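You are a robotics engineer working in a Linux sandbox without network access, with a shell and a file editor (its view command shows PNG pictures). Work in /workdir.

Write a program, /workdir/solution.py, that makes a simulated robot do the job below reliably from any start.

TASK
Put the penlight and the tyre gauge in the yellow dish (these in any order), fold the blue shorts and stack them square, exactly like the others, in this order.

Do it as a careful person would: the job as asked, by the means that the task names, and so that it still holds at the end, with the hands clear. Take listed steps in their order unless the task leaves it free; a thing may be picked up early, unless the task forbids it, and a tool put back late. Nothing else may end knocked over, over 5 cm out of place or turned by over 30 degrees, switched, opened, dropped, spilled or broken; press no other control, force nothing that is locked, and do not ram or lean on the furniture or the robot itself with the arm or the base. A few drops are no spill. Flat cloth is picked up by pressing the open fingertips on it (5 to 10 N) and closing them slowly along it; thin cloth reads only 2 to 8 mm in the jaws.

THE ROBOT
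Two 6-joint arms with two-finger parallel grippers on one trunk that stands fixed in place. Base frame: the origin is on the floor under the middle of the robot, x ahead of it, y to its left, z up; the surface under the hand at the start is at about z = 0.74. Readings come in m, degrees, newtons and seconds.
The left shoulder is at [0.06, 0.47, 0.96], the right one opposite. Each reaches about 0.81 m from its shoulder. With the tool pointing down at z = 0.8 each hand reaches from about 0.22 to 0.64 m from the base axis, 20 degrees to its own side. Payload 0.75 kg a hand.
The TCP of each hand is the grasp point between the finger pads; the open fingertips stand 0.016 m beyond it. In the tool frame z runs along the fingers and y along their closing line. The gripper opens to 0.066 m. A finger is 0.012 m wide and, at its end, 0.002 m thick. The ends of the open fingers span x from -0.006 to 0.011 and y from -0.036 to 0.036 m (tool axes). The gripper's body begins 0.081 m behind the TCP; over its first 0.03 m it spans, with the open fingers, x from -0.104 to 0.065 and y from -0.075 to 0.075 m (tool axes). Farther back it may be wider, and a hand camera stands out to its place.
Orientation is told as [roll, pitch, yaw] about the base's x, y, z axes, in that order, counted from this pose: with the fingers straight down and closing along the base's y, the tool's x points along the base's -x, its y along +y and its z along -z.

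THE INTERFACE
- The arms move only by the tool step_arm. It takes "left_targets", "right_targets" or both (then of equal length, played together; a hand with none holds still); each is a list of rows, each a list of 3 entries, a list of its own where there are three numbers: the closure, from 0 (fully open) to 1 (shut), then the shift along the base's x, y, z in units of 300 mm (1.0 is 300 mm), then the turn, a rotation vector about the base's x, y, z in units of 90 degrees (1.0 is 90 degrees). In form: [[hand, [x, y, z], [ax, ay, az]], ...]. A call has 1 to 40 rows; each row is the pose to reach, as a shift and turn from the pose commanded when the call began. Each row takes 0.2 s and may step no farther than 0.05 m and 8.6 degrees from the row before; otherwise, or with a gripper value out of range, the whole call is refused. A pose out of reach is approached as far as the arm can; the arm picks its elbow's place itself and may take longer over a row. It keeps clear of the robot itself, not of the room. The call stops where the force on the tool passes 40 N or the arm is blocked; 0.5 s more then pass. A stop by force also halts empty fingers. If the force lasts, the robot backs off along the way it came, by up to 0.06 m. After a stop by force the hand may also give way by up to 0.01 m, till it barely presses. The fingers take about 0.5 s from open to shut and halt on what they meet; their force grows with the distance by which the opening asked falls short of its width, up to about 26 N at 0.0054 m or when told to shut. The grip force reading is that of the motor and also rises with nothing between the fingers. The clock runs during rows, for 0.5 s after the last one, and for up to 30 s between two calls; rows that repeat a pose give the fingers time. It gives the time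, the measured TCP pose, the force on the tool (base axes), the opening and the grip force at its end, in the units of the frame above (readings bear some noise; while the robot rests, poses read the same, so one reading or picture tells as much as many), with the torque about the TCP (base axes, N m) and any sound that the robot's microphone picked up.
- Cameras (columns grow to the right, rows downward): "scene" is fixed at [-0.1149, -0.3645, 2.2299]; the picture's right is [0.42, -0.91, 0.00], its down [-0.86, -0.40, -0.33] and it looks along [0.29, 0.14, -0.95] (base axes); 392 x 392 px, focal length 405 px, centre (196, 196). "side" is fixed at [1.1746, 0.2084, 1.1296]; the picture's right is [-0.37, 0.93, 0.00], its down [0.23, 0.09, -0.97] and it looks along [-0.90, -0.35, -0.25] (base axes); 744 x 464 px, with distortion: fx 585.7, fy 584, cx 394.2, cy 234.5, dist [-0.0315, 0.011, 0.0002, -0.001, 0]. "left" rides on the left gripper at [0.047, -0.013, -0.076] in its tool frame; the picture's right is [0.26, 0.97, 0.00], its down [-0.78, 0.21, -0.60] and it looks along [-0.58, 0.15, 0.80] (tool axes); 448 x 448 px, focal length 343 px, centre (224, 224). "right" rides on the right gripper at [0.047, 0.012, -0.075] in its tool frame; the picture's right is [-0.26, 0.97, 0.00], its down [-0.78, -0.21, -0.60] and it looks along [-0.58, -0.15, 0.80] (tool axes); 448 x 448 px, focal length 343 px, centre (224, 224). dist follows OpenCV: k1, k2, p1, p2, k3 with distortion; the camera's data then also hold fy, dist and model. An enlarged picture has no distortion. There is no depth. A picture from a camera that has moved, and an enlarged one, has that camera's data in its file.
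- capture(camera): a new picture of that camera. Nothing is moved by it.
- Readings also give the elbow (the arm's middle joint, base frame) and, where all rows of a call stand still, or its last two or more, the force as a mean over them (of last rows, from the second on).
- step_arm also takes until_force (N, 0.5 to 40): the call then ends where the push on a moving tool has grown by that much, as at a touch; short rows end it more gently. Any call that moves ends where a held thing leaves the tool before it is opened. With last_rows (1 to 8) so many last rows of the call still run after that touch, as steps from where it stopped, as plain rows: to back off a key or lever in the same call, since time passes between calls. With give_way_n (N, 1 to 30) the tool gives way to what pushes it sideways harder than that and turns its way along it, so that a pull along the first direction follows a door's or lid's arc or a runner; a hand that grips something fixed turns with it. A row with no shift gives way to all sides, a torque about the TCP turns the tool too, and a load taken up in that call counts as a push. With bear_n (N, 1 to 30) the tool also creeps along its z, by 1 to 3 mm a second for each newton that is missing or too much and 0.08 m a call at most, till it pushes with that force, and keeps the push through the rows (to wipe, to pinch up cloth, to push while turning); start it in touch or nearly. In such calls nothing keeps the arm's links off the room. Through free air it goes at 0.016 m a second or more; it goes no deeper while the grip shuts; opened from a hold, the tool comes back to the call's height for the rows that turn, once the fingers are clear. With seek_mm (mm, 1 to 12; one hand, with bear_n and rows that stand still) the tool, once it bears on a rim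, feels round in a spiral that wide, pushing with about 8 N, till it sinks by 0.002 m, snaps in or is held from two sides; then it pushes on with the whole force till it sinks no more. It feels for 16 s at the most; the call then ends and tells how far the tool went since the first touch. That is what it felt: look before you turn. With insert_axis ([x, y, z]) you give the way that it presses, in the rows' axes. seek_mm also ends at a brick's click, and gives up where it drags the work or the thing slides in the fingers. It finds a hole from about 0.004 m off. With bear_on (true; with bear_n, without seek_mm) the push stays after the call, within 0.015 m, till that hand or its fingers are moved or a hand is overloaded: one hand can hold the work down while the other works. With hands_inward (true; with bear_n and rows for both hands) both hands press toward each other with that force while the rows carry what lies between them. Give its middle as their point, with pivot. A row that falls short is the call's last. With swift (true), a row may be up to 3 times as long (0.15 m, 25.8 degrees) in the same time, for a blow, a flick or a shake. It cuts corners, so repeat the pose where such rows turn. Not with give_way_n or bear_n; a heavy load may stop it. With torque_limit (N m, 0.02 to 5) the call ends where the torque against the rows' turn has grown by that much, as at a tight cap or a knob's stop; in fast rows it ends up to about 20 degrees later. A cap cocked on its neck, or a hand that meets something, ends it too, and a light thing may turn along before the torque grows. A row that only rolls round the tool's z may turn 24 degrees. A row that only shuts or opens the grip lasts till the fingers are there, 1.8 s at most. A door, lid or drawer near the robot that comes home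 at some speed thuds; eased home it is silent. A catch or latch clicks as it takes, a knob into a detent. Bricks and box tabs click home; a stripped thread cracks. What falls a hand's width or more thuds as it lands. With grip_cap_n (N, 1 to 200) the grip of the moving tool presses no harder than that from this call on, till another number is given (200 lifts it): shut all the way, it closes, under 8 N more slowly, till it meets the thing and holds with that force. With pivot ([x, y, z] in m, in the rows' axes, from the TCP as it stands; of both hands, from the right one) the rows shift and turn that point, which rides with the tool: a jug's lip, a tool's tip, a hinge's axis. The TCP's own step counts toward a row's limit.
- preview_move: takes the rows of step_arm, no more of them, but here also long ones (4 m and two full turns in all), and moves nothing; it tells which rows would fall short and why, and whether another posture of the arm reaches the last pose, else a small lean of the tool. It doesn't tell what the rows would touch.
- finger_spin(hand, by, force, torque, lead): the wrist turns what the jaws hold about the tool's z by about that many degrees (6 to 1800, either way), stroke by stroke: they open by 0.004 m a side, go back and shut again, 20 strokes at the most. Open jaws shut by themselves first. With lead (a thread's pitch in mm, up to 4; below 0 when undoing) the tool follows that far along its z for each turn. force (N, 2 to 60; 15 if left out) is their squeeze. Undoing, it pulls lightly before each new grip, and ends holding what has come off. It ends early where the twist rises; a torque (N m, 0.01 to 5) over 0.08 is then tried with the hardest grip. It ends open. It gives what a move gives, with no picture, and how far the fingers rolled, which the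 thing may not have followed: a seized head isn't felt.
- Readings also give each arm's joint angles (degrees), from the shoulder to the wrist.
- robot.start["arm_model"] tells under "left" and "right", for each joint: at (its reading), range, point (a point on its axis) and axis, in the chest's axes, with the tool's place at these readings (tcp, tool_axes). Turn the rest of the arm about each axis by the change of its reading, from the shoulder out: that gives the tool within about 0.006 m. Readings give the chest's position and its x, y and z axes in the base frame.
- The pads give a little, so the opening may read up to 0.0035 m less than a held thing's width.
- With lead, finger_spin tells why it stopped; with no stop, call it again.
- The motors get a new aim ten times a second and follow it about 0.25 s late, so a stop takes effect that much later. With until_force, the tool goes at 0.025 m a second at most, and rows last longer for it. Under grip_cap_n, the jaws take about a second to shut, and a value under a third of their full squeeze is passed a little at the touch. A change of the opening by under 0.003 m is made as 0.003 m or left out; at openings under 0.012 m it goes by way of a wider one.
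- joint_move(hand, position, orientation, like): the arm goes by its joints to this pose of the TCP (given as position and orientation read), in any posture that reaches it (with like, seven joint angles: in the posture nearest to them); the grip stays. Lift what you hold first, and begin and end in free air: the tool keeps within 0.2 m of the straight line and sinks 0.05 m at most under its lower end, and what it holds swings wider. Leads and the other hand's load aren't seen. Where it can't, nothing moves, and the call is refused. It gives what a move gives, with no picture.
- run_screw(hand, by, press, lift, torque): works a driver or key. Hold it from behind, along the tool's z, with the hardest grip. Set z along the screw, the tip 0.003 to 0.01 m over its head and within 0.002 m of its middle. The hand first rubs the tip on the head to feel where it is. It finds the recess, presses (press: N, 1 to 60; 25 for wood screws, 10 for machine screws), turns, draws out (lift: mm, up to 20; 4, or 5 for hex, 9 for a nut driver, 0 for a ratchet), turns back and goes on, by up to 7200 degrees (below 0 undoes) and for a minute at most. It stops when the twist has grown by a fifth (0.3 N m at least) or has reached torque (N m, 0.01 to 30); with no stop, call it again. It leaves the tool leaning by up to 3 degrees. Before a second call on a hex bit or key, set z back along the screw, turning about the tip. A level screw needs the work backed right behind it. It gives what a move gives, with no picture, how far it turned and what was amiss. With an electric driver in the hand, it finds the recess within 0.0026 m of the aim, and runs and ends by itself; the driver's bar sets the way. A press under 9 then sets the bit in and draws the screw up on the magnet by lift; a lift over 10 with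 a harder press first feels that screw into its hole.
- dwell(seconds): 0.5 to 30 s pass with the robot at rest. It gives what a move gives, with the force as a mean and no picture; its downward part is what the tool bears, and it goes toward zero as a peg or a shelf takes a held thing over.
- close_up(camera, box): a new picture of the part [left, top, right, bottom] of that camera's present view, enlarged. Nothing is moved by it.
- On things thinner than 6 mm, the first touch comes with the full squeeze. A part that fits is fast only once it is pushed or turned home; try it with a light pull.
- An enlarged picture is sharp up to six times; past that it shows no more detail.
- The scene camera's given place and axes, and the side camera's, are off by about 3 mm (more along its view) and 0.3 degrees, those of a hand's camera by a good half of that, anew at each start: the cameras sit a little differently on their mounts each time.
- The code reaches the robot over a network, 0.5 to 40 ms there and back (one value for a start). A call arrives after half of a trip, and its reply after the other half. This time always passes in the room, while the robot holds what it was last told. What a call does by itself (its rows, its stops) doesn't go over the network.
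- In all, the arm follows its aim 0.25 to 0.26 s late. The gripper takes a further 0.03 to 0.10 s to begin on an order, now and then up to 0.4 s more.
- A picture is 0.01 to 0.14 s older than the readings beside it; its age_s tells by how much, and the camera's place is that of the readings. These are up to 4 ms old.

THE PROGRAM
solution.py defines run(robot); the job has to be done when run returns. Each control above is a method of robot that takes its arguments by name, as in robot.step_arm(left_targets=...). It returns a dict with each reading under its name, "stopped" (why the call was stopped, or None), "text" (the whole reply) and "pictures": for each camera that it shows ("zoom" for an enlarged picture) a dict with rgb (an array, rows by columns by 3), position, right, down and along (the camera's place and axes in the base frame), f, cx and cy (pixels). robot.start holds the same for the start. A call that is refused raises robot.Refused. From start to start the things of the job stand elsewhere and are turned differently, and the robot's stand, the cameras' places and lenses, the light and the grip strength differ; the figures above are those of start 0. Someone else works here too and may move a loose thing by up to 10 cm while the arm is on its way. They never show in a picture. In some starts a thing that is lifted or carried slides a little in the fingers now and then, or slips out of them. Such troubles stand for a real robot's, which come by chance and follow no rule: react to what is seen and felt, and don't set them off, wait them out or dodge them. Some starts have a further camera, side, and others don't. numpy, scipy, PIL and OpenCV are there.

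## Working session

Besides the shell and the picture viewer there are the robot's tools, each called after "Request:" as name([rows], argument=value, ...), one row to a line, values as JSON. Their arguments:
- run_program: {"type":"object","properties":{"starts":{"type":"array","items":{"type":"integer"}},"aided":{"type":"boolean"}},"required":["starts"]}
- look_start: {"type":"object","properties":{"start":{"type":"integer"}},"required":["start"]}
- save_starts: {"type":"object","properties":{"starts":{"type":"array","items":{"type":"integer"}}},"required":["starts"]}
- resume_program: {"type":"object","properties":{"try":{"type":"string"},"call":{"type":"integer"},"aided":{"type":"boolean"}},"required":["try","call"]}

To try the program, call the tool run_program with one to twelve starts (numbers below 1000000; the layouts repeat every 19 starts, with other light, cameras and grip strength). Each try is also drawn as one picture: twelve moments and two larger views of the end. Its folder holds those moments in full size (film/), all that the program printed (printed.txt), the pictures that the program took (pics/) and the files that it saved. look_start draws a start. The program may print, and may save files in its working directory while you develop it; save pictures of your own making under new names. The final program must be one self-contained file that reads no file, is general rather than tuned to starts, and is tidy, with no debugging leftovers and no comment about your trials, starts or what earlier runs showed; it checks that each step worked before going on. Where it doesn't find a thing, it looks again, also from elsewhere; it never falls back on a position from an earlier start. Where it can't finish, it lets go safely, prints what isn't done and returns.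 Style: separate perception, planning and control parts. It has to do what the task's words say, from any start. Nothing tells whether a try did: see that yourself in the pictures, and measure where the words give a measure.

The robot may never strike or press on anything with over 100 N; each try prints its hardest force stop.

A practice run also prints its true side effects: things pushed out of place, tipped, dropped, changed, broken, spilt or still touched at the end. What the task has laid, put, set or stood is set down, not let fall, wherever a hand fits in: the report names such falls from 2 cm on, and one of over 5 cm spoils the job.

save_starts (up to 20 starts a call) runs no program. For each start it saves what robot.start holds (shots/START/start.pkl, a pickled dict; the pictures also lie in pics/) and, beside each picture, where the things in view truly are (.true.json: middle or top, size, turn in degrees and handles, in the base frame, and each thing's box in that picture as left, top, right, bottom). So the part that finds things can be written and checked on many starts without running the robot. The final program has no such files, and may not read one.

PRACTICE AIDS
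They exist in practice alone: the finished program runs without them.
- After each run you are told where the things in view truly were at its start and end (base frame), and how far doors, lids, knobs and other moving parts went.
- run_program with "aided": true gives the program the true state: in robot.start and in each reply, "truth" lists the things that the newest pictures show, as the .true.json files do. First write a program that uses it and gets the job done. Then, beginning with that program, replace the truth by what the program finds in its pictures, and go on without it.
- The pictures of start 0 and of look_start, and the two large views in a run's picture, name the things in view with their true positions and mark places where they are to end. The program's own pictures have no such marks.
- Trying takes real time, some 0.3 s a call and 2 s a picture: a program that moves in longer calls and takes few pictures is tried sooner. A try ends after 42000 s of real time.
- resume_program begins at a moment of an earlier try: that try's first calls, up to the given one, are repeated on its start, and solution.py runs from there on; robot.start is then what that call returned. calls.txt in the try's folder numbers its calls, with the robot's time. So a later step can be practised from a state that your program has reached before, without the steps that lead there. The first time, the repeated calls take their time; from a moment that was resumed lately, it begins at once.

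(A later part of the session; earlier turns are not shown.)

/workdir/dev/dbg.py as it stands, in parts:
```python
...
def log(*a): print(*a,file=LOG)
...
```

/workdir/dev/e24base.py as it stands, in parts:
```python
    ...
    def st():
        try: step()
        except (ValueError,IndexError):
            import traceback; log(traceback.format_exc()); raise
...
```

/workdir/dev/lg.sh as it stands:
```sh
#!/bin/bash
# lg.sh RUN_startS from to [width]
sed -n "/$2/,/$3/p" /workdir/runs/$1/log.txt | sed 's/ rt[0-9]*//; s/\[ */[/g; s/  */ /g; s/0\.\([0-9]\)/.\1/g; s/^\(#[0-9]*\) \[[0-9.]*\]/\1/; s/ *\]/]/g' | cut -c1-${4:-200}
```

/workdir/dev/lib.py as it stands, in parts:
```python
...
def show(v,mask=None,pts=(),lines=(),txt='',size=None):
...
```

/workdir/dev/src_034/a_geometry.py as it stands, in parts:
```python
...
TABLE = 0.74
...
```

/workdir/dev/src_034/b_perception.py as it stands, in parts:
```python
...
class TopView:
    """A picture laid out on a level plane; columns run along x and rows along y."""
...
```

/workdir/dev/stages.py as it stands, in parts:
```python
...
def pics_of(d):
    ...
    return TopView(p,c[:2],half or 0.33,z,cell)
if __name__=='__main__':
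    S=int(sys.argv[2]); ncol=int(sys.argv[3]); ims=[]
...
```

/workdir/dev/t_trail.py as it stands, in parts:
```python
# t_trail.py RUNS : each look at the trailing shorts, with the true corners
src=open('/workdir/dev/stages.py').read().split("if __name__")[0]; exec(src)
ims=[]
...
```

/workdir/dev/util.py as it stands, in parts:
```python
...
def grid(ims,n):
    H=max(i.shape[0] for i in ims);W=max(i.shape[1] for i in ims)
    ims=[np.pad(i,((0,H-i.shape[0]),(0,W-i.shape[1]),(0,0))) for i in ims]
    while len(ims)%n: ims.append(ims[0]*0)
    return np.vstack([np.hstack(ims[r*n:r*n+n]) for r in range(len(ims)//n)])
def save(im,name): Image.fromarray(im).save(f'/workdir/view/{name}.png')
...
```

View /workdir/view/a.png

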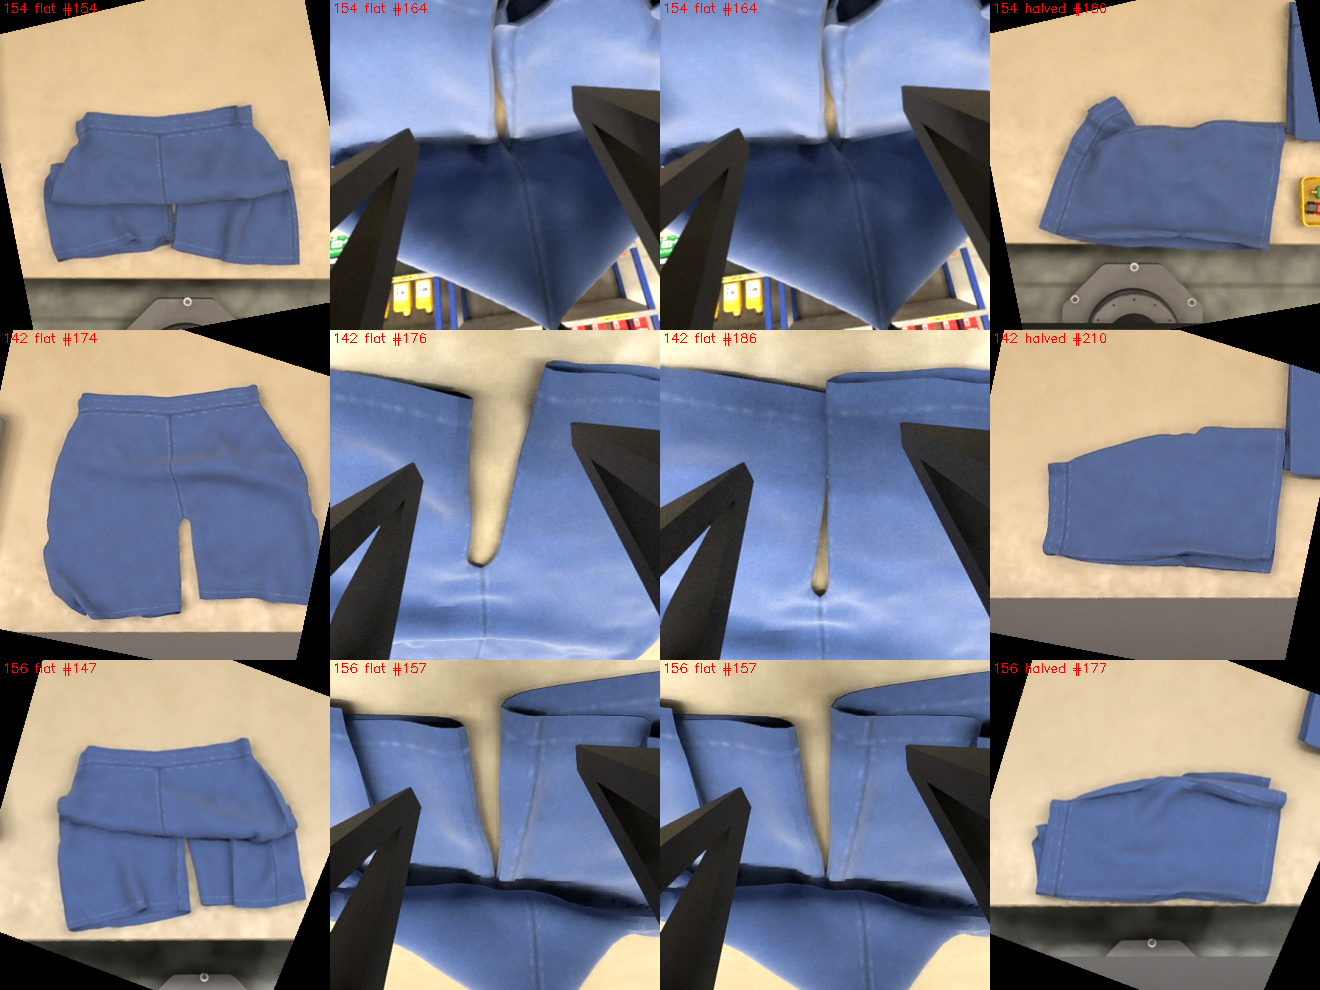

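```bash
cd /workdir; cat > dev/t_weak.py <<'EOF'
import sys,re,glob,numpy as np
def og(l): return {h:(round(1000*float(o),1),int(g)) for h,o,g in re.findall(r'\| ([lr]) [^|]*? o([\d.]+) g(\d+)',l)}
T=[];S=[]
for d in [d for x in sys.argv[1].split(',') for d in sorted(glob.glob(f'/workdir/runs/{x}_start*'))]:
    L=[l for l in open(d+'/log.txt').read().split('\n') if l.startswith('#')]; st={}; i=0
    for i,l in enumerate(L):
        c=og(l)
        if 'tighten<' in l:
            for h in c: T.append((st.get(h),c[h]))
        if 'shut<pinch' in l and 'shut<' not in L[i-1]:
            seq=[]
            for k in range(i,i+7):
                if k<len(L) and 'shut<' in L[k]: seq.append(og(L[k]))
                else: break
            for h in c:
                s=[q[h] for q in seq if h in q and q[h][1]>1]
                if s: S.append(s)
        st.update(c)
print('tighten',T)
print('n shut',len(S),'weak at first',sum(s[0][1]<15 for s in S),'weak at end',sum(s[-1][1]<15 for s in S))
print([s for s in S if len(s)>1])
a=np.array([s[0] for s in S])
for lo in range(0,12): 
    m=(a[:,0]>=lo)&(a[:,0]<lo+1)
    if m.any(): print(lo,m.sum(),np.percentile(a[m,1],[10,50,90]))
EOF
python3 dev/t_weak.py 033,034 | sed 's/, /,/g'
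```

```text
tighten [((6.7,13),(6.2,20)),((10.5,15),(10.5,14)),((7.3,14),(7.0,20)),((4.3,12),(4.0,20))]
n shut 365 weak at first 43 weak at end 5
[[(5.0,6),(4.2,16)],[(5.0,15),(5.0,14),(4.8,19)],[(3.6,4),(2.2,21)],[(5.3,3),(2.8,9),(2.5,23)],[(8.7,14),(8.1,23)],[(6.1,6),(4.4,20)],[(2.9,2),(2.1,17)],[(6.5,14),(6.7,12),(5.7,20)],[(7.0,4),(2.8,22)],[(7.0,6),(4.8,21)],[(4.8,7),(4.0,19)],[(7.2,6),(4.6,22)],[(7.0,5),(4.9,30)],[(4.2,11),(3.6,22)],[(6.8,6),(4.3,28)],[(7.1,6),(4.7,7),(3.4,28)],[(7.7,5),(5.0,28)],[(6.0,4),(2.6,23)],[(4.6,4),(3.4,16)],[(11.8,2),(2.2,33)],[(5.5,4),(2.4,11),(1.9,23)],[(4.3,10),(3.8,19)],[(7.4,4),(4.1,10),(3.6,22)],[(7.2,3),(3.8,28)],[(4.6,6),(3.4,28)],[(6.2,6),(3.6,29)],[(6.4,2),(4.2,21)],[(8.2,8),(7.8,12),(7.7,12)],[(6.9,13),(6.8,13),(7.0,11)],[(7.9,11),(4.9,20)],[(7.4,8),(3.9,19)],[(7.0,6),(4.0,20)],[(8.1,4),(6.1,6),(4.2,21)],[(4.3,7),(3.9,14),(8.5,2),(3.9,14)],[(7.9,5),(2.0,20)],[(4.3,9),(3.6,20)],[(4.6,8),(4.1,17)],[(4.6,6),(2.9,14),(2.4,22)],[(4.3,4),(2.7,16)],[(6.3,5),(3.2,10),(2.4,31)],[(8.8,8),(7.1,11),(4.8,31)],[(7.7,5),(3.7,31)]]
0 11 [ 8. 21. 23.]
1 17 [24.8 33.  34. ]
2 81 [26. 33. 33.]
3 87 [24. 32. 33.]
4 54 [ 7.3 29.  33. ]
5 18 [ 5.4 26.5 29.3]
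6 20 [ 4.9 17.  29.1]
7 26 [ 4.5 15.  27. ]
8 26 [11.  25.5 27. ]
9 14 [20. 24. 27.]
10 5 [22.  24.  25.8]
11 4 [ 7.7 23.  25.7]
```

```bash
cd /workdir; dev/lg.sh 034_start186 "nearest_waist_ends {" "STAGE flat" 250 | head -42
```

```text
 = nearest_waist_ends {'left': Tip(point=array([.421, .223]), inward=array([.566, -.824]), sharpness=np.float32(.63338536)), 'right': Tip(point=array([.409, -.137]), inward=array([.629, .777]), sharpness=np.float32(.6879875))}
#251 hover<pinch_tip | l [.434 .208 .817] e[3 -1 6] F[1 -1 1] o.0451 g0 y-110 t1
#252 capture left
 = tip_near ([.429, .214], [.686, -.728], .6230492)
#253 press<pinch | l [.435 .205 .763] e[3 -2 9] F[1 0 2] o.0451 g0 y-110 t1
#254 _bear<press | l [.437 .203 .757] e[4 -3 14] F[-1 1 9] o.0449 g0 y-110 t1
#255 _bear<press | l [.438 .203 .757] e[5 -3 17] F[-3 2 13] o.0446 g0 y-110 t2
#256 shut<pinch | l [.44 .202 .758] e[8 -4 17] F[1 1 14] o.0084 g26 y-110 t2
#257 pinch<pinch_or_leave | l [.434 .206 .769] e[-6 4 -14] F[0 0 -2] o.0082 g26 y-110 t2
#258 hover<pinch_tip | r [.42 -.127 .817] e[1 -3 7] F[0 0 0] o.0454 g0 y106 t2
#259 capture right
 = tip_near ([.419, -.147], [.654, .756], .66266507)
#260 press<pinch | r [.425 -.127 .761] e[0 -1 8] F[0 2 1] o.0454 g0 y106 t2
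#261 _bear<press | r [.426 -.126 .757] e[1 0 14] F[-2 -2 10] o.0451 g0 y106 t2
#262 shut<pinch | r [.427 -.124 .755] e[2 1 13] F[0 1 10] o.0024 g33 y106 t1
#263 pinch<pinch_or_leave | r [.419 -.131 .764] e[-9 -7 -17] F[-1 1 -2] o.0024 g33 y106 t5
#264 hangs_by_waist<take_trailing_waistband | l [.466 .136 1.299] e[6 -4 -1] F[-5 4 -6] o.0036 g34 y-20 t54 | r [.463 -.138 1.298] e[3 2 -2] F[-4 -3 -6] o.0024 g33 y22 t54
#265 stretch<stretch | l [.471 .141 1.29] e[11 -11 -10] F[4 -3 4] o.0036 g33 y-19 t53 | r [.469 -.142 1.286] e[9 10 -14] F[5 4 5] o.0024 g33 y21 t53
#266 stretch<stretch | l [.473 .152 1.286] e[13 -12 -14] F[5 -3 4] o.0036 g33 y-19 t53 | r [.47 -.153 1.286] e[10 10 -14] F[5 5 6] o.0024 g33 y21 t53
#267 stretch<stretch | l [.471 .161 1.286] e[11 -15 -14] F[5 -6 4] o.0038 g33 y-20 t53 | r [.468 -.163 1.286] e[9 13 -14] F[4 6 5] o.0024 g34 y22 t53
#268 stretch<stretch | l [.469 .166 1.284] e[8 -22 -16] F[4 -10 4] o.0038 g33 y-20 t53 | r [.466 -.168 1.285] e[6 20 -15] F[4 11 5] o.0024 g33 y23 t52
#269 stretch<stretch | l [.469 .166 1.284] e[8 -18 -16] F[0 -6 -4] o.0038 g33 y-20 t53 | r [.466 -.168 1.285] e[6 16 -15] F[0 7 -2] o.0024 g33 y23 t52
 = span .38 .334
#270 capture scene cloth [[.443, .228, .827], [.523, -.207, .809], [.458, -.167, 1.27], [.468, .161, 1.28]] neck [.475, -.006, 1.3] open .14 top 1.303
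STAGE hung 
STAGE lay
#271 lay<lay_flat | l [.254 .241 1.267] e[9 -11 2] F[2 -3 3] o.0036 g33 y-20 t15 | r [.247 -.081 1.269] e[2 1 4] F[-2 -4 -7] o.0024 g34 y21 t30
#272 lay<lay_flat | l [.656 .24 .776] e[-4 -12 1] F[-2 -2 2] o.0036 g33 y-21 t15 | r [.653 -.072 .778] e[-7 10 3] F[1 4 1] o.0024 g33 y21 t45
#273 close_up scene cloth [[.321, .282, .741], [.338, -.168, .753], [.653, -.082, .766], [.654, .242, .767]] neck [.678, .078, .788] open .63 top .79
 = inner_hem_corners [[.378, .059], [.366, .095]]
#274 release<lay_flat | l [.661 .249 .776] e[0 -3 1] F[2 0 1] o.0446 g0 y-20 t15 | r [.659 -.082 .777] e[-1 0 2] F[2 0 2] o.0451 g0 y21 t45
#275 withdraw<release | l [.645 .255 .83] e[-1 -1 -23] F[8 -3 0] o.0446 g0 y-20 t14 | r [.621 -.107 .813] e[-3 -4 -25] F[5 3 -1] o.0451 g0 y21 t43
STAGE flat
```

```bash
cd /workdir; cat > dev/t_hang.py <<'EOF'
import sys,re,glob,numpy as np
np.set_printoptions(precision=0,suppress=True,linewidth=200)
num=lambda s:np.array([float(x) for x in re.findall(r'-?[\d.]+',s)])
for d in [d for x in sys.argv[1].split(',') for d in sorted(glob.glob(f'/workdir/runs/{x}_start*'))]:
    L=open(d+'/log.txt').read().split('\n'); via='tray'; pin={}; C=None; row=None
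    for i,l in enumerate(L):
        if l.startswith('STAGE retake'): via='retk'
        if l.startswith('STAGE trail'): via='trail'
        m=re.search(r'cloth (\[\[.*\]\]) neck (\[[^\]]*\])',l)
        if m: C=np.array(eval(m[1])); n=np.array(eval(m[2]))
        m=re.search(r'shut<pinch \| ([lr]) \[([^\]]*)\].* o([\d.]+) g\d+ y(-?\d+) t(\d+)',l)
        if m and C is not None:
            p=num(m[2]); k=2+np.argmin(np.linalg.norm(C[2:,:2]-p[:2],axis=1)); w=C[5-k,:2]-C[k,:2]
            pin[m[1]]=(p[:2]-C[k,:2],float(m[3]),int(m[4]),int(m[5]))
        if '= span 0.38' in l and 'capture' in L[i+1] and 'STAGE hung' in L[i+2]:
            P={h:num(v) for h,v in re.findall(r'\| ([lr]) \[([^\]]*)\]',L[i-1])}; op=[round(1000*float(o),1) for o in re.findall(r' o([\d.]+) ',L[i-1])]
            m=re.search(r'cloth (\[\[.*\]\]) neck (\[[^\]]*\])',L[i+1]); C=np.array(eval(m[1])); n=np.array(eval(m[2]))
            off={h:1000*(C[2+np.argmin(np.linalg.norm(C[2:]-P[h],axis=1))]-P[h]) for h in P}
            row=f"{d[-3:]} {via:5s} span {l.split()[-1]:5s} op {op} corner-tcp L{off['l']} R{off['r']} neck{1000*(n-(P['l']+P['r'])/2)}"
            if via=='trail': row+=' pinch '+' '.join(f"{h}{1000*v[0]} y{v[2]}" for h,v in pin.items())
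        if l.startswith('STAGE flat') and row:
            j=next(k for k in range(i,len(L)) if 'close_up' in L[k]); m=re.search(r'cloth (\[\[.*\]\]) neck (\[[^\]]*\])',L[j]); C=np.array(eval(m[1])); n=np.array(eval(m[2]))
            print(row,'lag %d'%(1000*((C[2,0]+C[3,0])/2-n[0]))); row=None
EOF
python3 dev/t_hang.py 033,034 | sed 's/\. / /g; s/\.\]/]/g; s/  */ /g; s/\[ /[/g' | sort -k2,2 -s
```

```text
175 retk span 0.312 op [3.2, 4.6] corner-tcp L[22 -9 -23] R[0 15 -15] neck[57 -26 -81] lag 53
175 retk span 0.317 op [3.8, 4.6] corner-tcp L[19 -6 -26] R[3 17 -13] neck[42 -14 -68] lag 46
176 retk span 0.348 op [3.6, 4.2] corner-tcp L[19 -8 -21] R[12 6 -9] neck[47 -19 -38] lag 6
159 trail span 0.353 op [3.1, 4.5] corner-tcp L[-4 2 6] R[12 10 -9] neck[-1 -14 19] pinch l[17 -13] y-109 r[18 13] y113 lag -28
165 trail span 0.316 op [3.9, 8.3] corner-tcp L[-1 -5 -11] R[-26 18 -27] neck[6 -11 18] pinch l[12 -16] y-113 r[12 18] y88 lag -37
166 trail span 0.342 op [3.7, 2.5] corner-tcp L[-4 -2 1] R[0 -2 -10] neck[6 -1 18] pinch l[12 -10] y-114 r[16 18] y94 lag -29
171 trail span 0.348 op [3.2, 4.3] corner-tcp L[-1 -6 -16] R[1 11 -9] neck[-23 -2 -10] pinch l[18 -16] y-92 r[17 7] y103 lag 7
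176 trail span 0.358 op [8.7, 3.4] corner-tcp L[-18 -10 -11] R[-7 -6 3] neck[-36 -22 -29] pinch l[13 -8] y-89 r[18 21] y121 lag -2
178 trail span 0.319 op [4.3, 7.0] corner-tcp L[-2 -5 -14] R[-15 -2 -3] neck[-16 -9 -16] pinch l[11 -9] y-114 r[15 17] y80 lag 5
181 trail span 0.344 op [3.8, 4.2] corner-tcp L[18 -3 -2] R[-4 12 -19] neck[-7 10 -13] pinch l[16 -19] y60 r[21 9] y78 lag 2
183 trail span 0.337 op [2.8, 2.2] corner-tcp L[-21 -6 -10] R[-13 1 -16] neck[-40 19 -40] pinch l[19 -12] y-111 r[15 18] y82 lag 16
184 trail span 0.34 op [3.4, 3.8] corner-tcp L[-7 -3 -12] R[7 11 -16] neck[1 11 15] pinch l[12 -15] y-92 r[11 12] y113 lag -33
186 trail span 0.334 op [3.8, 2.4] corner-tcp L[-1 -5 -4] R[-8 1 -15] neck[7 -5 16] pinch l[13 -12] y-110 r[14 22] y106 lag -29
188 trail span 0.339 op [3.1, 3.7] corner-tcp L[-14 3 -12] R[-6 6 -15] neck[-5 2 4] pinch l[23 -10] y-84 r[15 22] y109 lag -3
189 trail span 0.352 op [7.1, 3.4] corner-tcp L[6 -6 -24] R[3 4 -18] neck[6 2 5] pinch l[11 -22] y-116 r[20 14] y83 lag -43
152 tray span 0.343 op [1.7, 4.2] corner-tcp L[15 -14 -26] R[9 13 -6] neck[63 -29 -66] lag 23
154 tray span 0.33 op [2.9, 4.4] corner-tcp L[-9 -8 -6] R[16 8 -11] neck[38 -22 -24] lag 0
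155 tray span 0.335 op [2.5, 2.9] corner-tcp L[17 -5 -16] R[15 5 -6] neck[62 -16 -84] lag 42
156 tray span 0.333 op [2.4, 4.8] corner-tcp L[25 -17 -35] R[7 11 13] neck[50 -40 -62] lag 7
159 tray span 0.332 op [2.2, 3.4] corner-tcp L[22 -18 -35] R[7 5 -7] neck[64 -28 -79] lag 53
160 tray span 0.344 op [2.1, 2.6] corner-tcp L[20 -8 -34] R[-3 3 9] neck[64 -22 -75] lag 39
162 tray span 0.316 op [2.6, 3.9] corner-tcp L[20 -5 -29] R[15 14 -5] neck[60 -29 -82] lag 22
165 tray span 0.328 op [2.7, 3.9] corner-tcp L[19 -4 -26] R[13 16 -18] neck[65 -22 -82] lag 62
166 tray span 0.335 op [4.3, 2.8] corner-tcp L[5 -10 -13] R[16 6 -20] neck[68 -10 -50] lag 11
167 tray span 0.336 op [4.0, 2.1] corner-tcp L[-1 -7 -13] R[25 0 -20] neck[63 -5 -51] lag 13
168 tray span 0.342 op [2.2, 2.6] corner-tcp L[17 0 -30] R[8 9 -11] neck[73 -7 -90] lag 23
170 tray span 0.33 op [2.2, 2.6] corner-tcp L[26 -12 -48] R[8 5 -10] neck[77 -23 -103] lag 19
171 tray span 0.332 op [2.6, 5.4] corner-tcp L[15 -1 -28] R[16 17 -8] neck[62 -21 -72] lag 20
173 tray span 0.338 op [1.9, 1.6] corner-tcp L[11 -4 -18] R[2 7 -7] neck[68 -15 -81] lag 64
175 tray span 0.314 op [1.8, 3.8] corner-tcp L[11 5 -25] R[8 18 -9] neck[63 -8 -82] lag 52
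176 tray span 0.312 op [2.5, 3.6] corner-tcp L[12 -8 -18] R[13 7 -17] neck[75 -23 -81] lag 10
178 tray span 0.334 op [1.9, 3.6] corner-tcp L[28 -18 -43] R[-2 -4 9] neck[53 -36 -68] lag 23
179 tray span 0.335 op [2.3, 3.8] corner-tcp L[17 -15 -29] R[9 12 -5] neck[37 -44 -39] lag 2
181 tray span 0.319 op [2.3, 4.2] corner-tcp L[21 -16 -34] R[26 10 -17] neck[55 -40 -73] lag 25
183 tray span 0.323 op [2.2, 3.6] corner-tcp L[12 -2 -26] R[17 15 -11] neck[59 -22 -82] lag 24
188 tray span 0.321 op [2.7, 2.7] corner-tcp L[17 0 -32] R[7 3 4] neck[69 -20 -88] lag 25
```

```bash
cd /workdir; grep -h -B1 "nearest_waist_ends {" runs/033_start*/log.txt runs/034_start*/log.txt | grep close_up | cut -c1-200; python3 dev/stages.py 033_start159,033_start165,033_start166,034_start188,034_start183,034_start181 330 4 trail:zoom:-1 flat:zoom:-1
```

```text
#328 close_up scene cloth [[0.72, -0.228, 0.752], [0.705, 0.297, 0.749], [0.402, 0.226, 0.744], [0.378, -0.117, 0.745]] neck [0.4, 0.055, 0.742] open 0.63 top 0.803
#218 close_up scene cloth [[0.735, 0.26, 0.781], [0.716, -0.216, 0.777], [0.414, -0.162, 0.742], [0.409, 0.192, 0.76]] neck [0.4, -0.002, 0.741] open 0.69 top 0.79
#374 close_up scene cloth [[0.745, 0.216, 0.783], [0.698, -0.236, 0.758], [0.442, -0.142, 0.741], [0.445, 0.199, 0.748]] neck [0.425, 0.02, 0.744] open 0.64 top 0.794
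#316 close_up scene cloth [[0.725, 0.211, 0.748], [0.779, -0.266, 0.76], [0.382, -0.131, 0.752], [0.383, 0.209, 0.753]] neck [0.368, 0.039, 0.742] open 0.7 top 0.789
#317 close_up scene cloth [[0.709, -0.27, 0.742], [0.763, 0.295, 0.755], [0.339, 0.207, 0.744], [0.347, -0.154, 0.747]] neck [0.345, 0.026, 0.744] open 0.66 top 0.801
#408 close_up scene cloth [[0.765, 0.303, 0.748], [0.728, -0.273, 0.766], [0.491, -0.068, 0.746], [0.436, 0.191, 0.747]] neck [0.431, 0.018, 0.741] open 0.61 top 0.786
#444 close_up scene cloth [[0.711, -0.2, 0.767], [0.739, 0.298, 0.782], [0.37, 0.143, 0.743], [0.4, -0.211, 0.757]] neck [0.387, -0.036, 0.741] open 0.66 top 0.796
#397 close_up scene cloth [[0.718, -0.221, 0.775], [0.706, 0.277, 0.769], [0.47, 0.212, 0.762], [0.427, -0.127, 0.766]] neck [0.44, 0.039, 0.741] open 0.62 top 0.805
#409 close_up scene cloth [[0.754, -0.24, 0.764], [0.712, 0.305, 0.744], [0.494, 0.259, 0.748], [0.41, -0.095, 0.749]] neck [0.455, 0.086, 0.743] open 0.61 top 0.803
#443 close_up scene cloth [[0.698, -0.232, 0.757], [0.719, 0.23, 0.766], [0.389, 0.198, 0.743], [0.398, -0.149, 0.749]] neck [0.396, 0.028, 0.748] open 0.65 top 0.794
#318 close_up scene cloth [[0.722, 0.255, 0.761], [0.713, -0.233, 0.798], [0.492, -0.144, 0.741], [0.486, 0.2, 0.748]] neck [0.471, 0.024, 0.743] open 0.6 top 0.81
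#458 close_up scene cloth [[0.68, 0.232, 0.751], [0.733, -0.175, 0.765], [0.458, -0.173, 0.741], [0.457, 0.197, 0.75]] neck [0.437, 0.013, 0.742] open 0.63 top 0.801
#250 close_up scene cloth [[0.779, 0.305, 0.783], [0.763, -0.281, 0.756], [0.413, -0.146, 0.746], [0.427, 0.214, 0.749]] neck [0.405, 0.037, 0.742] open 0.72 top 0.783
#416 close_up scene cloth [[0.731, -0.283, 0.743], [0.786, 0.3, 0.747], [0.384, 0.109, 0.747], [0.451, -0.242, 0.759]] neck [0.415, -0.07, 0.743] open 0.68 top 0.803
#231 close_up scene cloth [[0.712, 0.313, 0.751], [0.767, -0.272, 0.75], [0.354, -0.078, 0.749], [0.436, 0.279, 0.75]] neck [0.389, 0.107, 0.742] open 0.71 top 0.799
#460 close_up scene cloth [[0.796, -0.263, 0.755], [0.768, 0.288, 0.747], [0.385, 0.23, 0.749], [0.373, -0.125, 0.752]] neck [0.374, 0.041, 0.743] open 0.7 top 0.797
```

View /workdir/view/a.png

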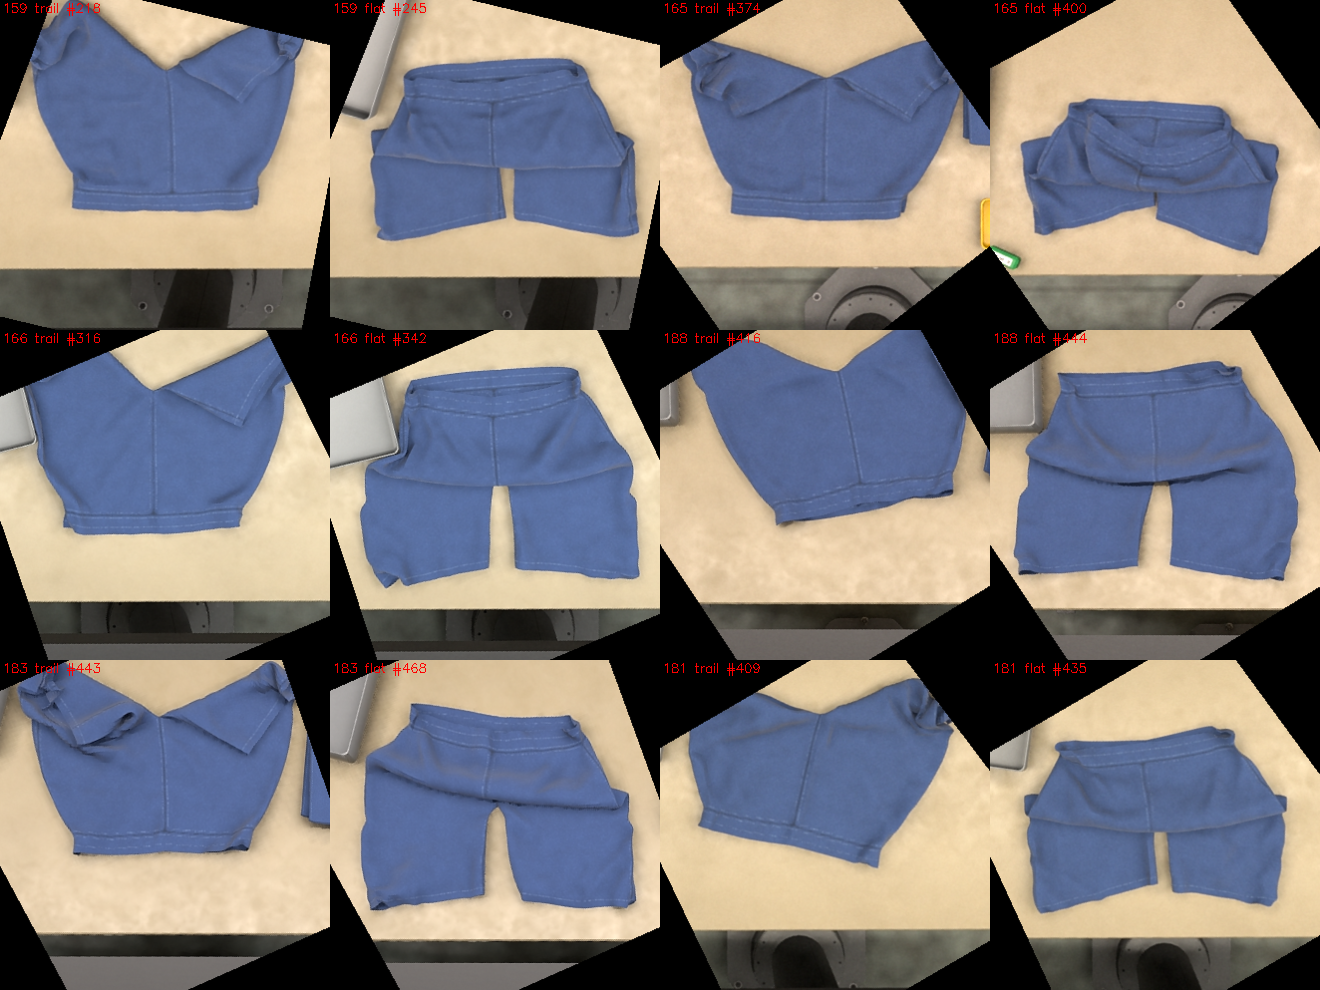

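```bash
cd /workdir; cat > dev/t_band.py <<'EOF'
src=open('/workdir/dev/stages.py').read().split("if __name__")[0]; exec(src)
ims=[]
for spec in sys.argv[1].split(','):
    r,st,k=spec.split(':'); d='/workdir/runs/'+r
    q=[q for q in pics_of(d) if q['stage']==st and q['cam']=='zoom'][int(k)]
    m=re.search(r'cloth (\[\[.*\]\]) neck (\[[^\]]*\])',q['line']); C=np.array(eval(m[1])); n=np.array(eval(m[2]))
    v=TopView(pic(q['file']),C[2:,:2].mean(0),0.22,TABLE+0.005,0.0008)
    im=show(v,pts=[C[2:,:2],n[:2]],size=550)[150:420].copy(); im=np.clip((im.astype(float)-20)*1.5,0,255).astype(np.uint8); cv2.putText(im,spec+(' P+' if C[0,1]>C[1,1] else ' P-'),(2,12),0,0.45,(255,0,0),1); ims.append(im)
save(grid(ims,3),'a')
EOF
python3 dev/t_band.py 034_start188:flat:-1,034_start183:flat:-1,034_start181:flat:-1,034_start171:flat:-1,034_start176:flat:-1,034_start178:flat:-1,034_start186:flat:-1,034_start175:flat:0,034_start171:flat:0,034_start186:trail:1,034_start178:trail:1,034_start176:trail:2
```

```text
(no output)
```

View /workdir/view/a.png

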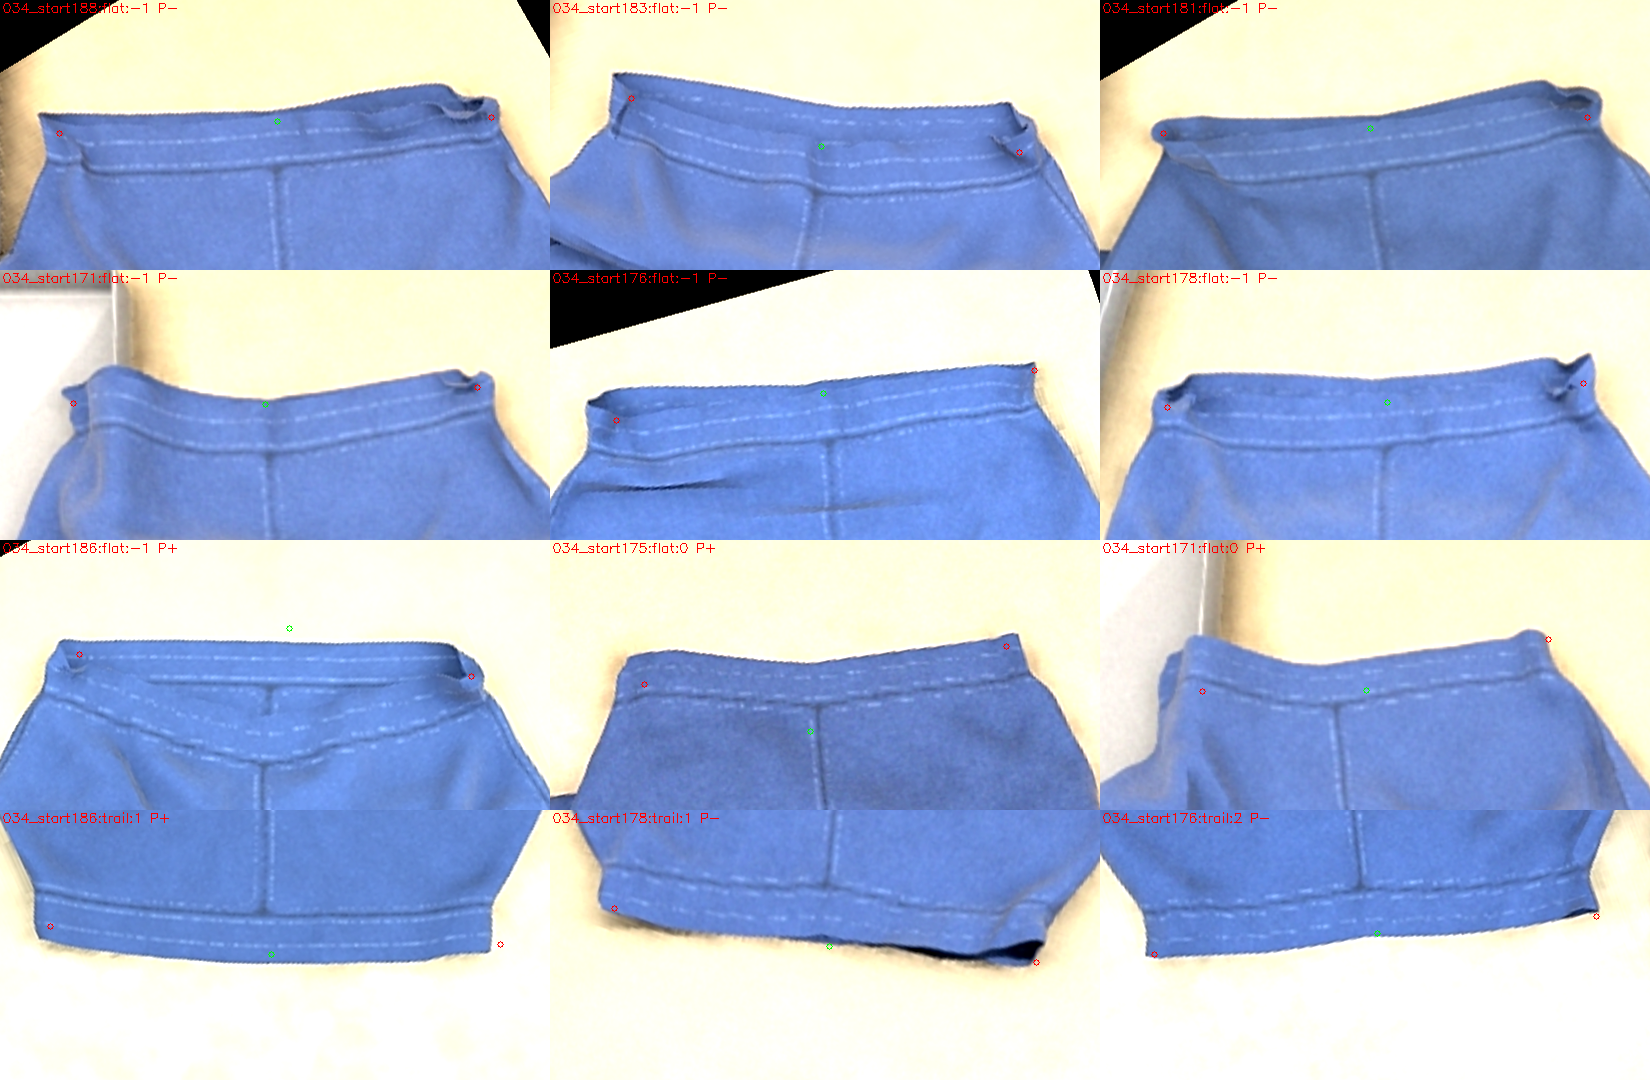

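```bash
cd /workdir; cat > dev/t_twist.py <<'EOF'
import sys,re,glob
for d in [d for x in sys.argv[1].split(',') for d in sorted(glob.glob(f'/workdir/runs/{x}_start*'))]:
    L=open(d+'/log.txt').read().split('\n'); s=''; on=False
    for l in L:
        if l.startswith('STAGE corner'): on=True
        if not on: continue
        if l.startswith(('STAGE hung','STAGE chain','STAGE lay','SETBACK')): s+=' '+l.split()[1]; break
        if 'trail_from_corner' in l and not s.endswith('T'): s+=' T'
        if 'likeliest' in l: s+='-' if 'None' in l else '+'
        if '= span 0.38' in l: s+='('+l.split()[-1]+')'
    print(d[-12:],s)
EOF
python3 dev/t_twist.py 032,033,034; sed -n 1,60p src/a_geometry.py | grep -nE "^[A-Z_, ]+ =" ; grep -n "front" src/b_perception.py src/d_things.py; sed -n 1,110p src/d_things.py
```

```text
032_start133  T- T- T++ T- T+ T++ T- T- T++ T++ T- T- T++ T- T- T++ hung
032_start134  T++ hung
032_start135  T- T- T+- T- T+ T+ hung
032_start137  T- T- T- T- T- T+ hung
032_start138  T+ hung
032_start140  T+ hung
032_start141  T+ hung
032_start142  T+ hung
032_start144  T+ hung
032_start145  T+ hung
032_start146  T- T- T- T- T- T++ T- T- T+ T++ T- T+ T++ T- T++ T- T++ hung
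032_start151 
033_start152  T+(0.343) hung
033_start154  T- T+(0.33) hung
033_start155  T- T+(0.335) hung
033_start156  T+(0.333) hung
033_start159  T+(0.332) hung
033_start160  T++(0.386) T+(0.344) hung
033_start162  T+(0.316) hung
033_start165  T+(0.328) hung
033_start166  T+(0.335) hung
033_start167  T+(0.336) hung
033_start168  T+(0.342) hung
033_start170  T+(0.33) hung
034_start171  T+(0.332) hung
034_start173  T+ T+(0.338) hung
034_start175  T+(0.314) hung
034_start176  T+(0.312) hung
034_start178  T+(0.334) hung
034_start179  T++(0.388) T+(0.335) hung
034_start181  T+(0.319) hung
034_start183  T+(0.323) hung
034_start184  T+(0.313) hung
034_start186  T- T- T+(0.293) T- T- T- chain
034_start188  T+(0.321) hung
034_start189  T- T- T- T- T- T- chain
15:TABLE = 0.74
16:HANDS = ("left", "right")
17:SIDE = {"left": 1.0, "right": -1.0}
18:OTHER = {"left": "right", "right": "left"}
19:SHOULDER = {"left": np.array([0.06, 0.47, 0.96]), "right": np.array([0.06, -0.47, 0.96])}
20:UPPER_ARM, FOREARM, WRIST = 0.306, 0.300, 0.200
21:FINGERTIP = 0.016
22:FULL_OPENING = 0.066
23:DOWN = np.diag([-1.0, 1.0, -1.0])
24:UP = np.array([0.0, 0.0, 1.0])
27:FOLDED = np.array([(0, 0), (0.272, 0), (0.272, -0.19), (0.198, -0.21), (0.198, -0.30), (0.04, -0.285), (0, -0.267)])
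28:PILE_MIDDLE = np.array([0.14, -0.142])
29:PILE_TOP = TABLE + 0.032
30:LENGTH = 0.455
32:HALVED = np.array([(0, 0), (0.465, 0), (0.47, 0.275), (0.36, 0.28), (0.16, 0.245), (0.05, 0.19), (0, 0.185)])
src/b_perception.py:7:Table = namedtuple("Table", "near left right front")
src/d_things.py:19:        self.table = Table(near, left=np.percentile(ys, 99.8), right=np.percentile(ys, 0.2), front=max(near + 0.025, 0.26))


# ----------------------------------------------------------------------------
# The job: finding things, and the rigid ones
# ----------------------------------------------------------------------------

class Workplace:
    """The robot at the table, and where things were last seen."""

    def __init__(self, robot):
        self.arms = Arms(robot)
        self.hands = Hands(self.arms)
        self.arms.park()
        self.cameras = Cameras(robot, self.arms)
        self.survey = self.cameras.overview()
        self.top, self.warmth = table_patch(self.survey)
        xs, ys = self.survey.points[self.top].T
        near = np.percentile(xs, 0.2) + 0.005
        self.table = Table(near, left=np.percentile(ys, 99.8), right=np.percentile(ys, 0.2), front=max(near + 0.025, 0.26))
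        self.last_seen = {}
        self.tray = None
        self.pile = None
        self.waist_corner = None

    def on_table(self, view):
        return self.survey.sample(self.top, view.behind(self.survey.z))

    def look_for(self, name):
        """Finds a small thing, first where it was last and then all over the table."""
        patch = largest_patch(self.survey.coloured(LOOKS[name].colour) & self.top)
        hint = self.last_seen.get(name, self.survey.points[patch].mean(axis=0) if patch.any() else None)
        tiles = [(self.table.near + x, self.table.left - y) for x in (0.2, 0.55) for y in (0.3, 0.7, 1.1)]
        looks = [(self.look_from_above, hint, 0.16), (self.look_by_hand, hint, 0.2)] if hint is not None else []
        looks += [(look, tile, 0.3) for look in (self.look_from_above, self.look_by_hand) for tile in tiles]
        for look, centre, half in looks:
            box = look(name, centre, half)
            if box:
                self.last_seen[name] = box.frame.origin
                return box
        raise Setback(f"the {name} is not to be seen")

    def look_from_above(self, name, centre, half):
        self.arms.park()
        view = self.cameras.top_view(centre, half, TABLE + LOOKS[name].height)
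        return find_thing(view, name, self.on_table(view))

    def look_by_hand(self, name, centre, half):
        view = self.view_by_hand(centre, half, TABLE + LOOKS[name].height)
        return find_thing(view, name, self.on_table(view))

    def view_by_hand(self, centre, half, z):
        hand = "left" if centre[1] > 0 else "right"
        position = at((np.clip(centre[0], 0.28, 0.42), centre[1]), TABLE + 0.12 + half)
        self.arms.park([other for other in HANDS if other != hand])
        self.arms.travel({hand: Goal(position, tool_axes(0.0, 18.0, 180.0), 0.0)})
        return self.cameras.hand_view(hand, centre, half, z, half / 150)

    def look_at_tray(self):
        """Finds the tray: where it is expected, or else as the largest grey patch on the left."""
        self.arms.park()
        for search in (self.tray is None, True):
            if search:
                view = self.cameras.overview()
                grey = view.grown(self.top & view.seen & (view.warmth() < 0.6 * self.warmth), -0.04)
                grey = largest_patch(grey & (view.points[..., 1] > self.table.left - 0.6))
                if not grey.any():
                    continue
            centre = view.points[grey].mean(axis=0) if search else self.tray.frame.origin
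            view = self.cameras.top_view(centre, 0.27, TABLE + TRAY_HEIGHT)
            box = find_tray(view, self.warmth, self.on_table(view), self.tray)
            if box:
                self.tray = box
                return box
        raise Setback("the tray is not to be seen")

    def look_at_pile(self, expected=None):
        """Finds the pile: where it is expected, or else as the largest blue patch that is not in the tray."""
        self.arms.park()
        expected = expected or self.pile
        if expected:
            centre = expected.world(PILE_MIDDLE)
        else:
            view = self.cameras.overview()
            patch = largest_patch(view.coloured("blue") & self.top & ~view.within(self.tray.frame.origin, 0.22))
            if view.area(patch) < 0.02:
                raise Setback("the pile is not to be seen")
            centre = view.points[patch].mean(axis=0)
        view = self.cameras.top_view(centre, 0.27, PILE_TOP)
        mask = largest_patch(view.coloured("blue") & view.grown(self.on_table(view), 0.06) & view.within(centre, 0.26))
        face = view.top_face(mask, PILE_TOP - TABLE - 0.01)
        angle = expected.angle if expected else 0.0
        frame, misfit = fit_garment(view, face, FOLDED, (angle - 20, angle, angle + 20))
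        if misfit > 0.02:
            raise Setback("the pile is not to be seen")
        self.pile, self.pile_view, self.pile_mask = frame, view, mask
        return frame

    def ground(self, point):
        return PILE_TOP if self.pile_view.sample(self.pile_mask, point) else TABLE

    def beside_pile(self, view):
        """What shows of the shorts in a scene view; against the pile they do not."""
        pile = self.pile_view.sample(self.pile_view.grown(self.pile_mask, 0.004), view.behind(self.pile_view.z))
        return view.coloured("blue") & ~pile

    def look_at_shorts(self, centre, half=0.33, z=TABLE + 0.01, cell=0.002):
        self.arms.park()
        view = self.cameras.top_view(centre, half, z, cell)
        cloth = largest_patch(self.beside_pile(view) & view.grown(self.on_table(view), 0.01))
        if view.area(cloth) < 0.01:
```

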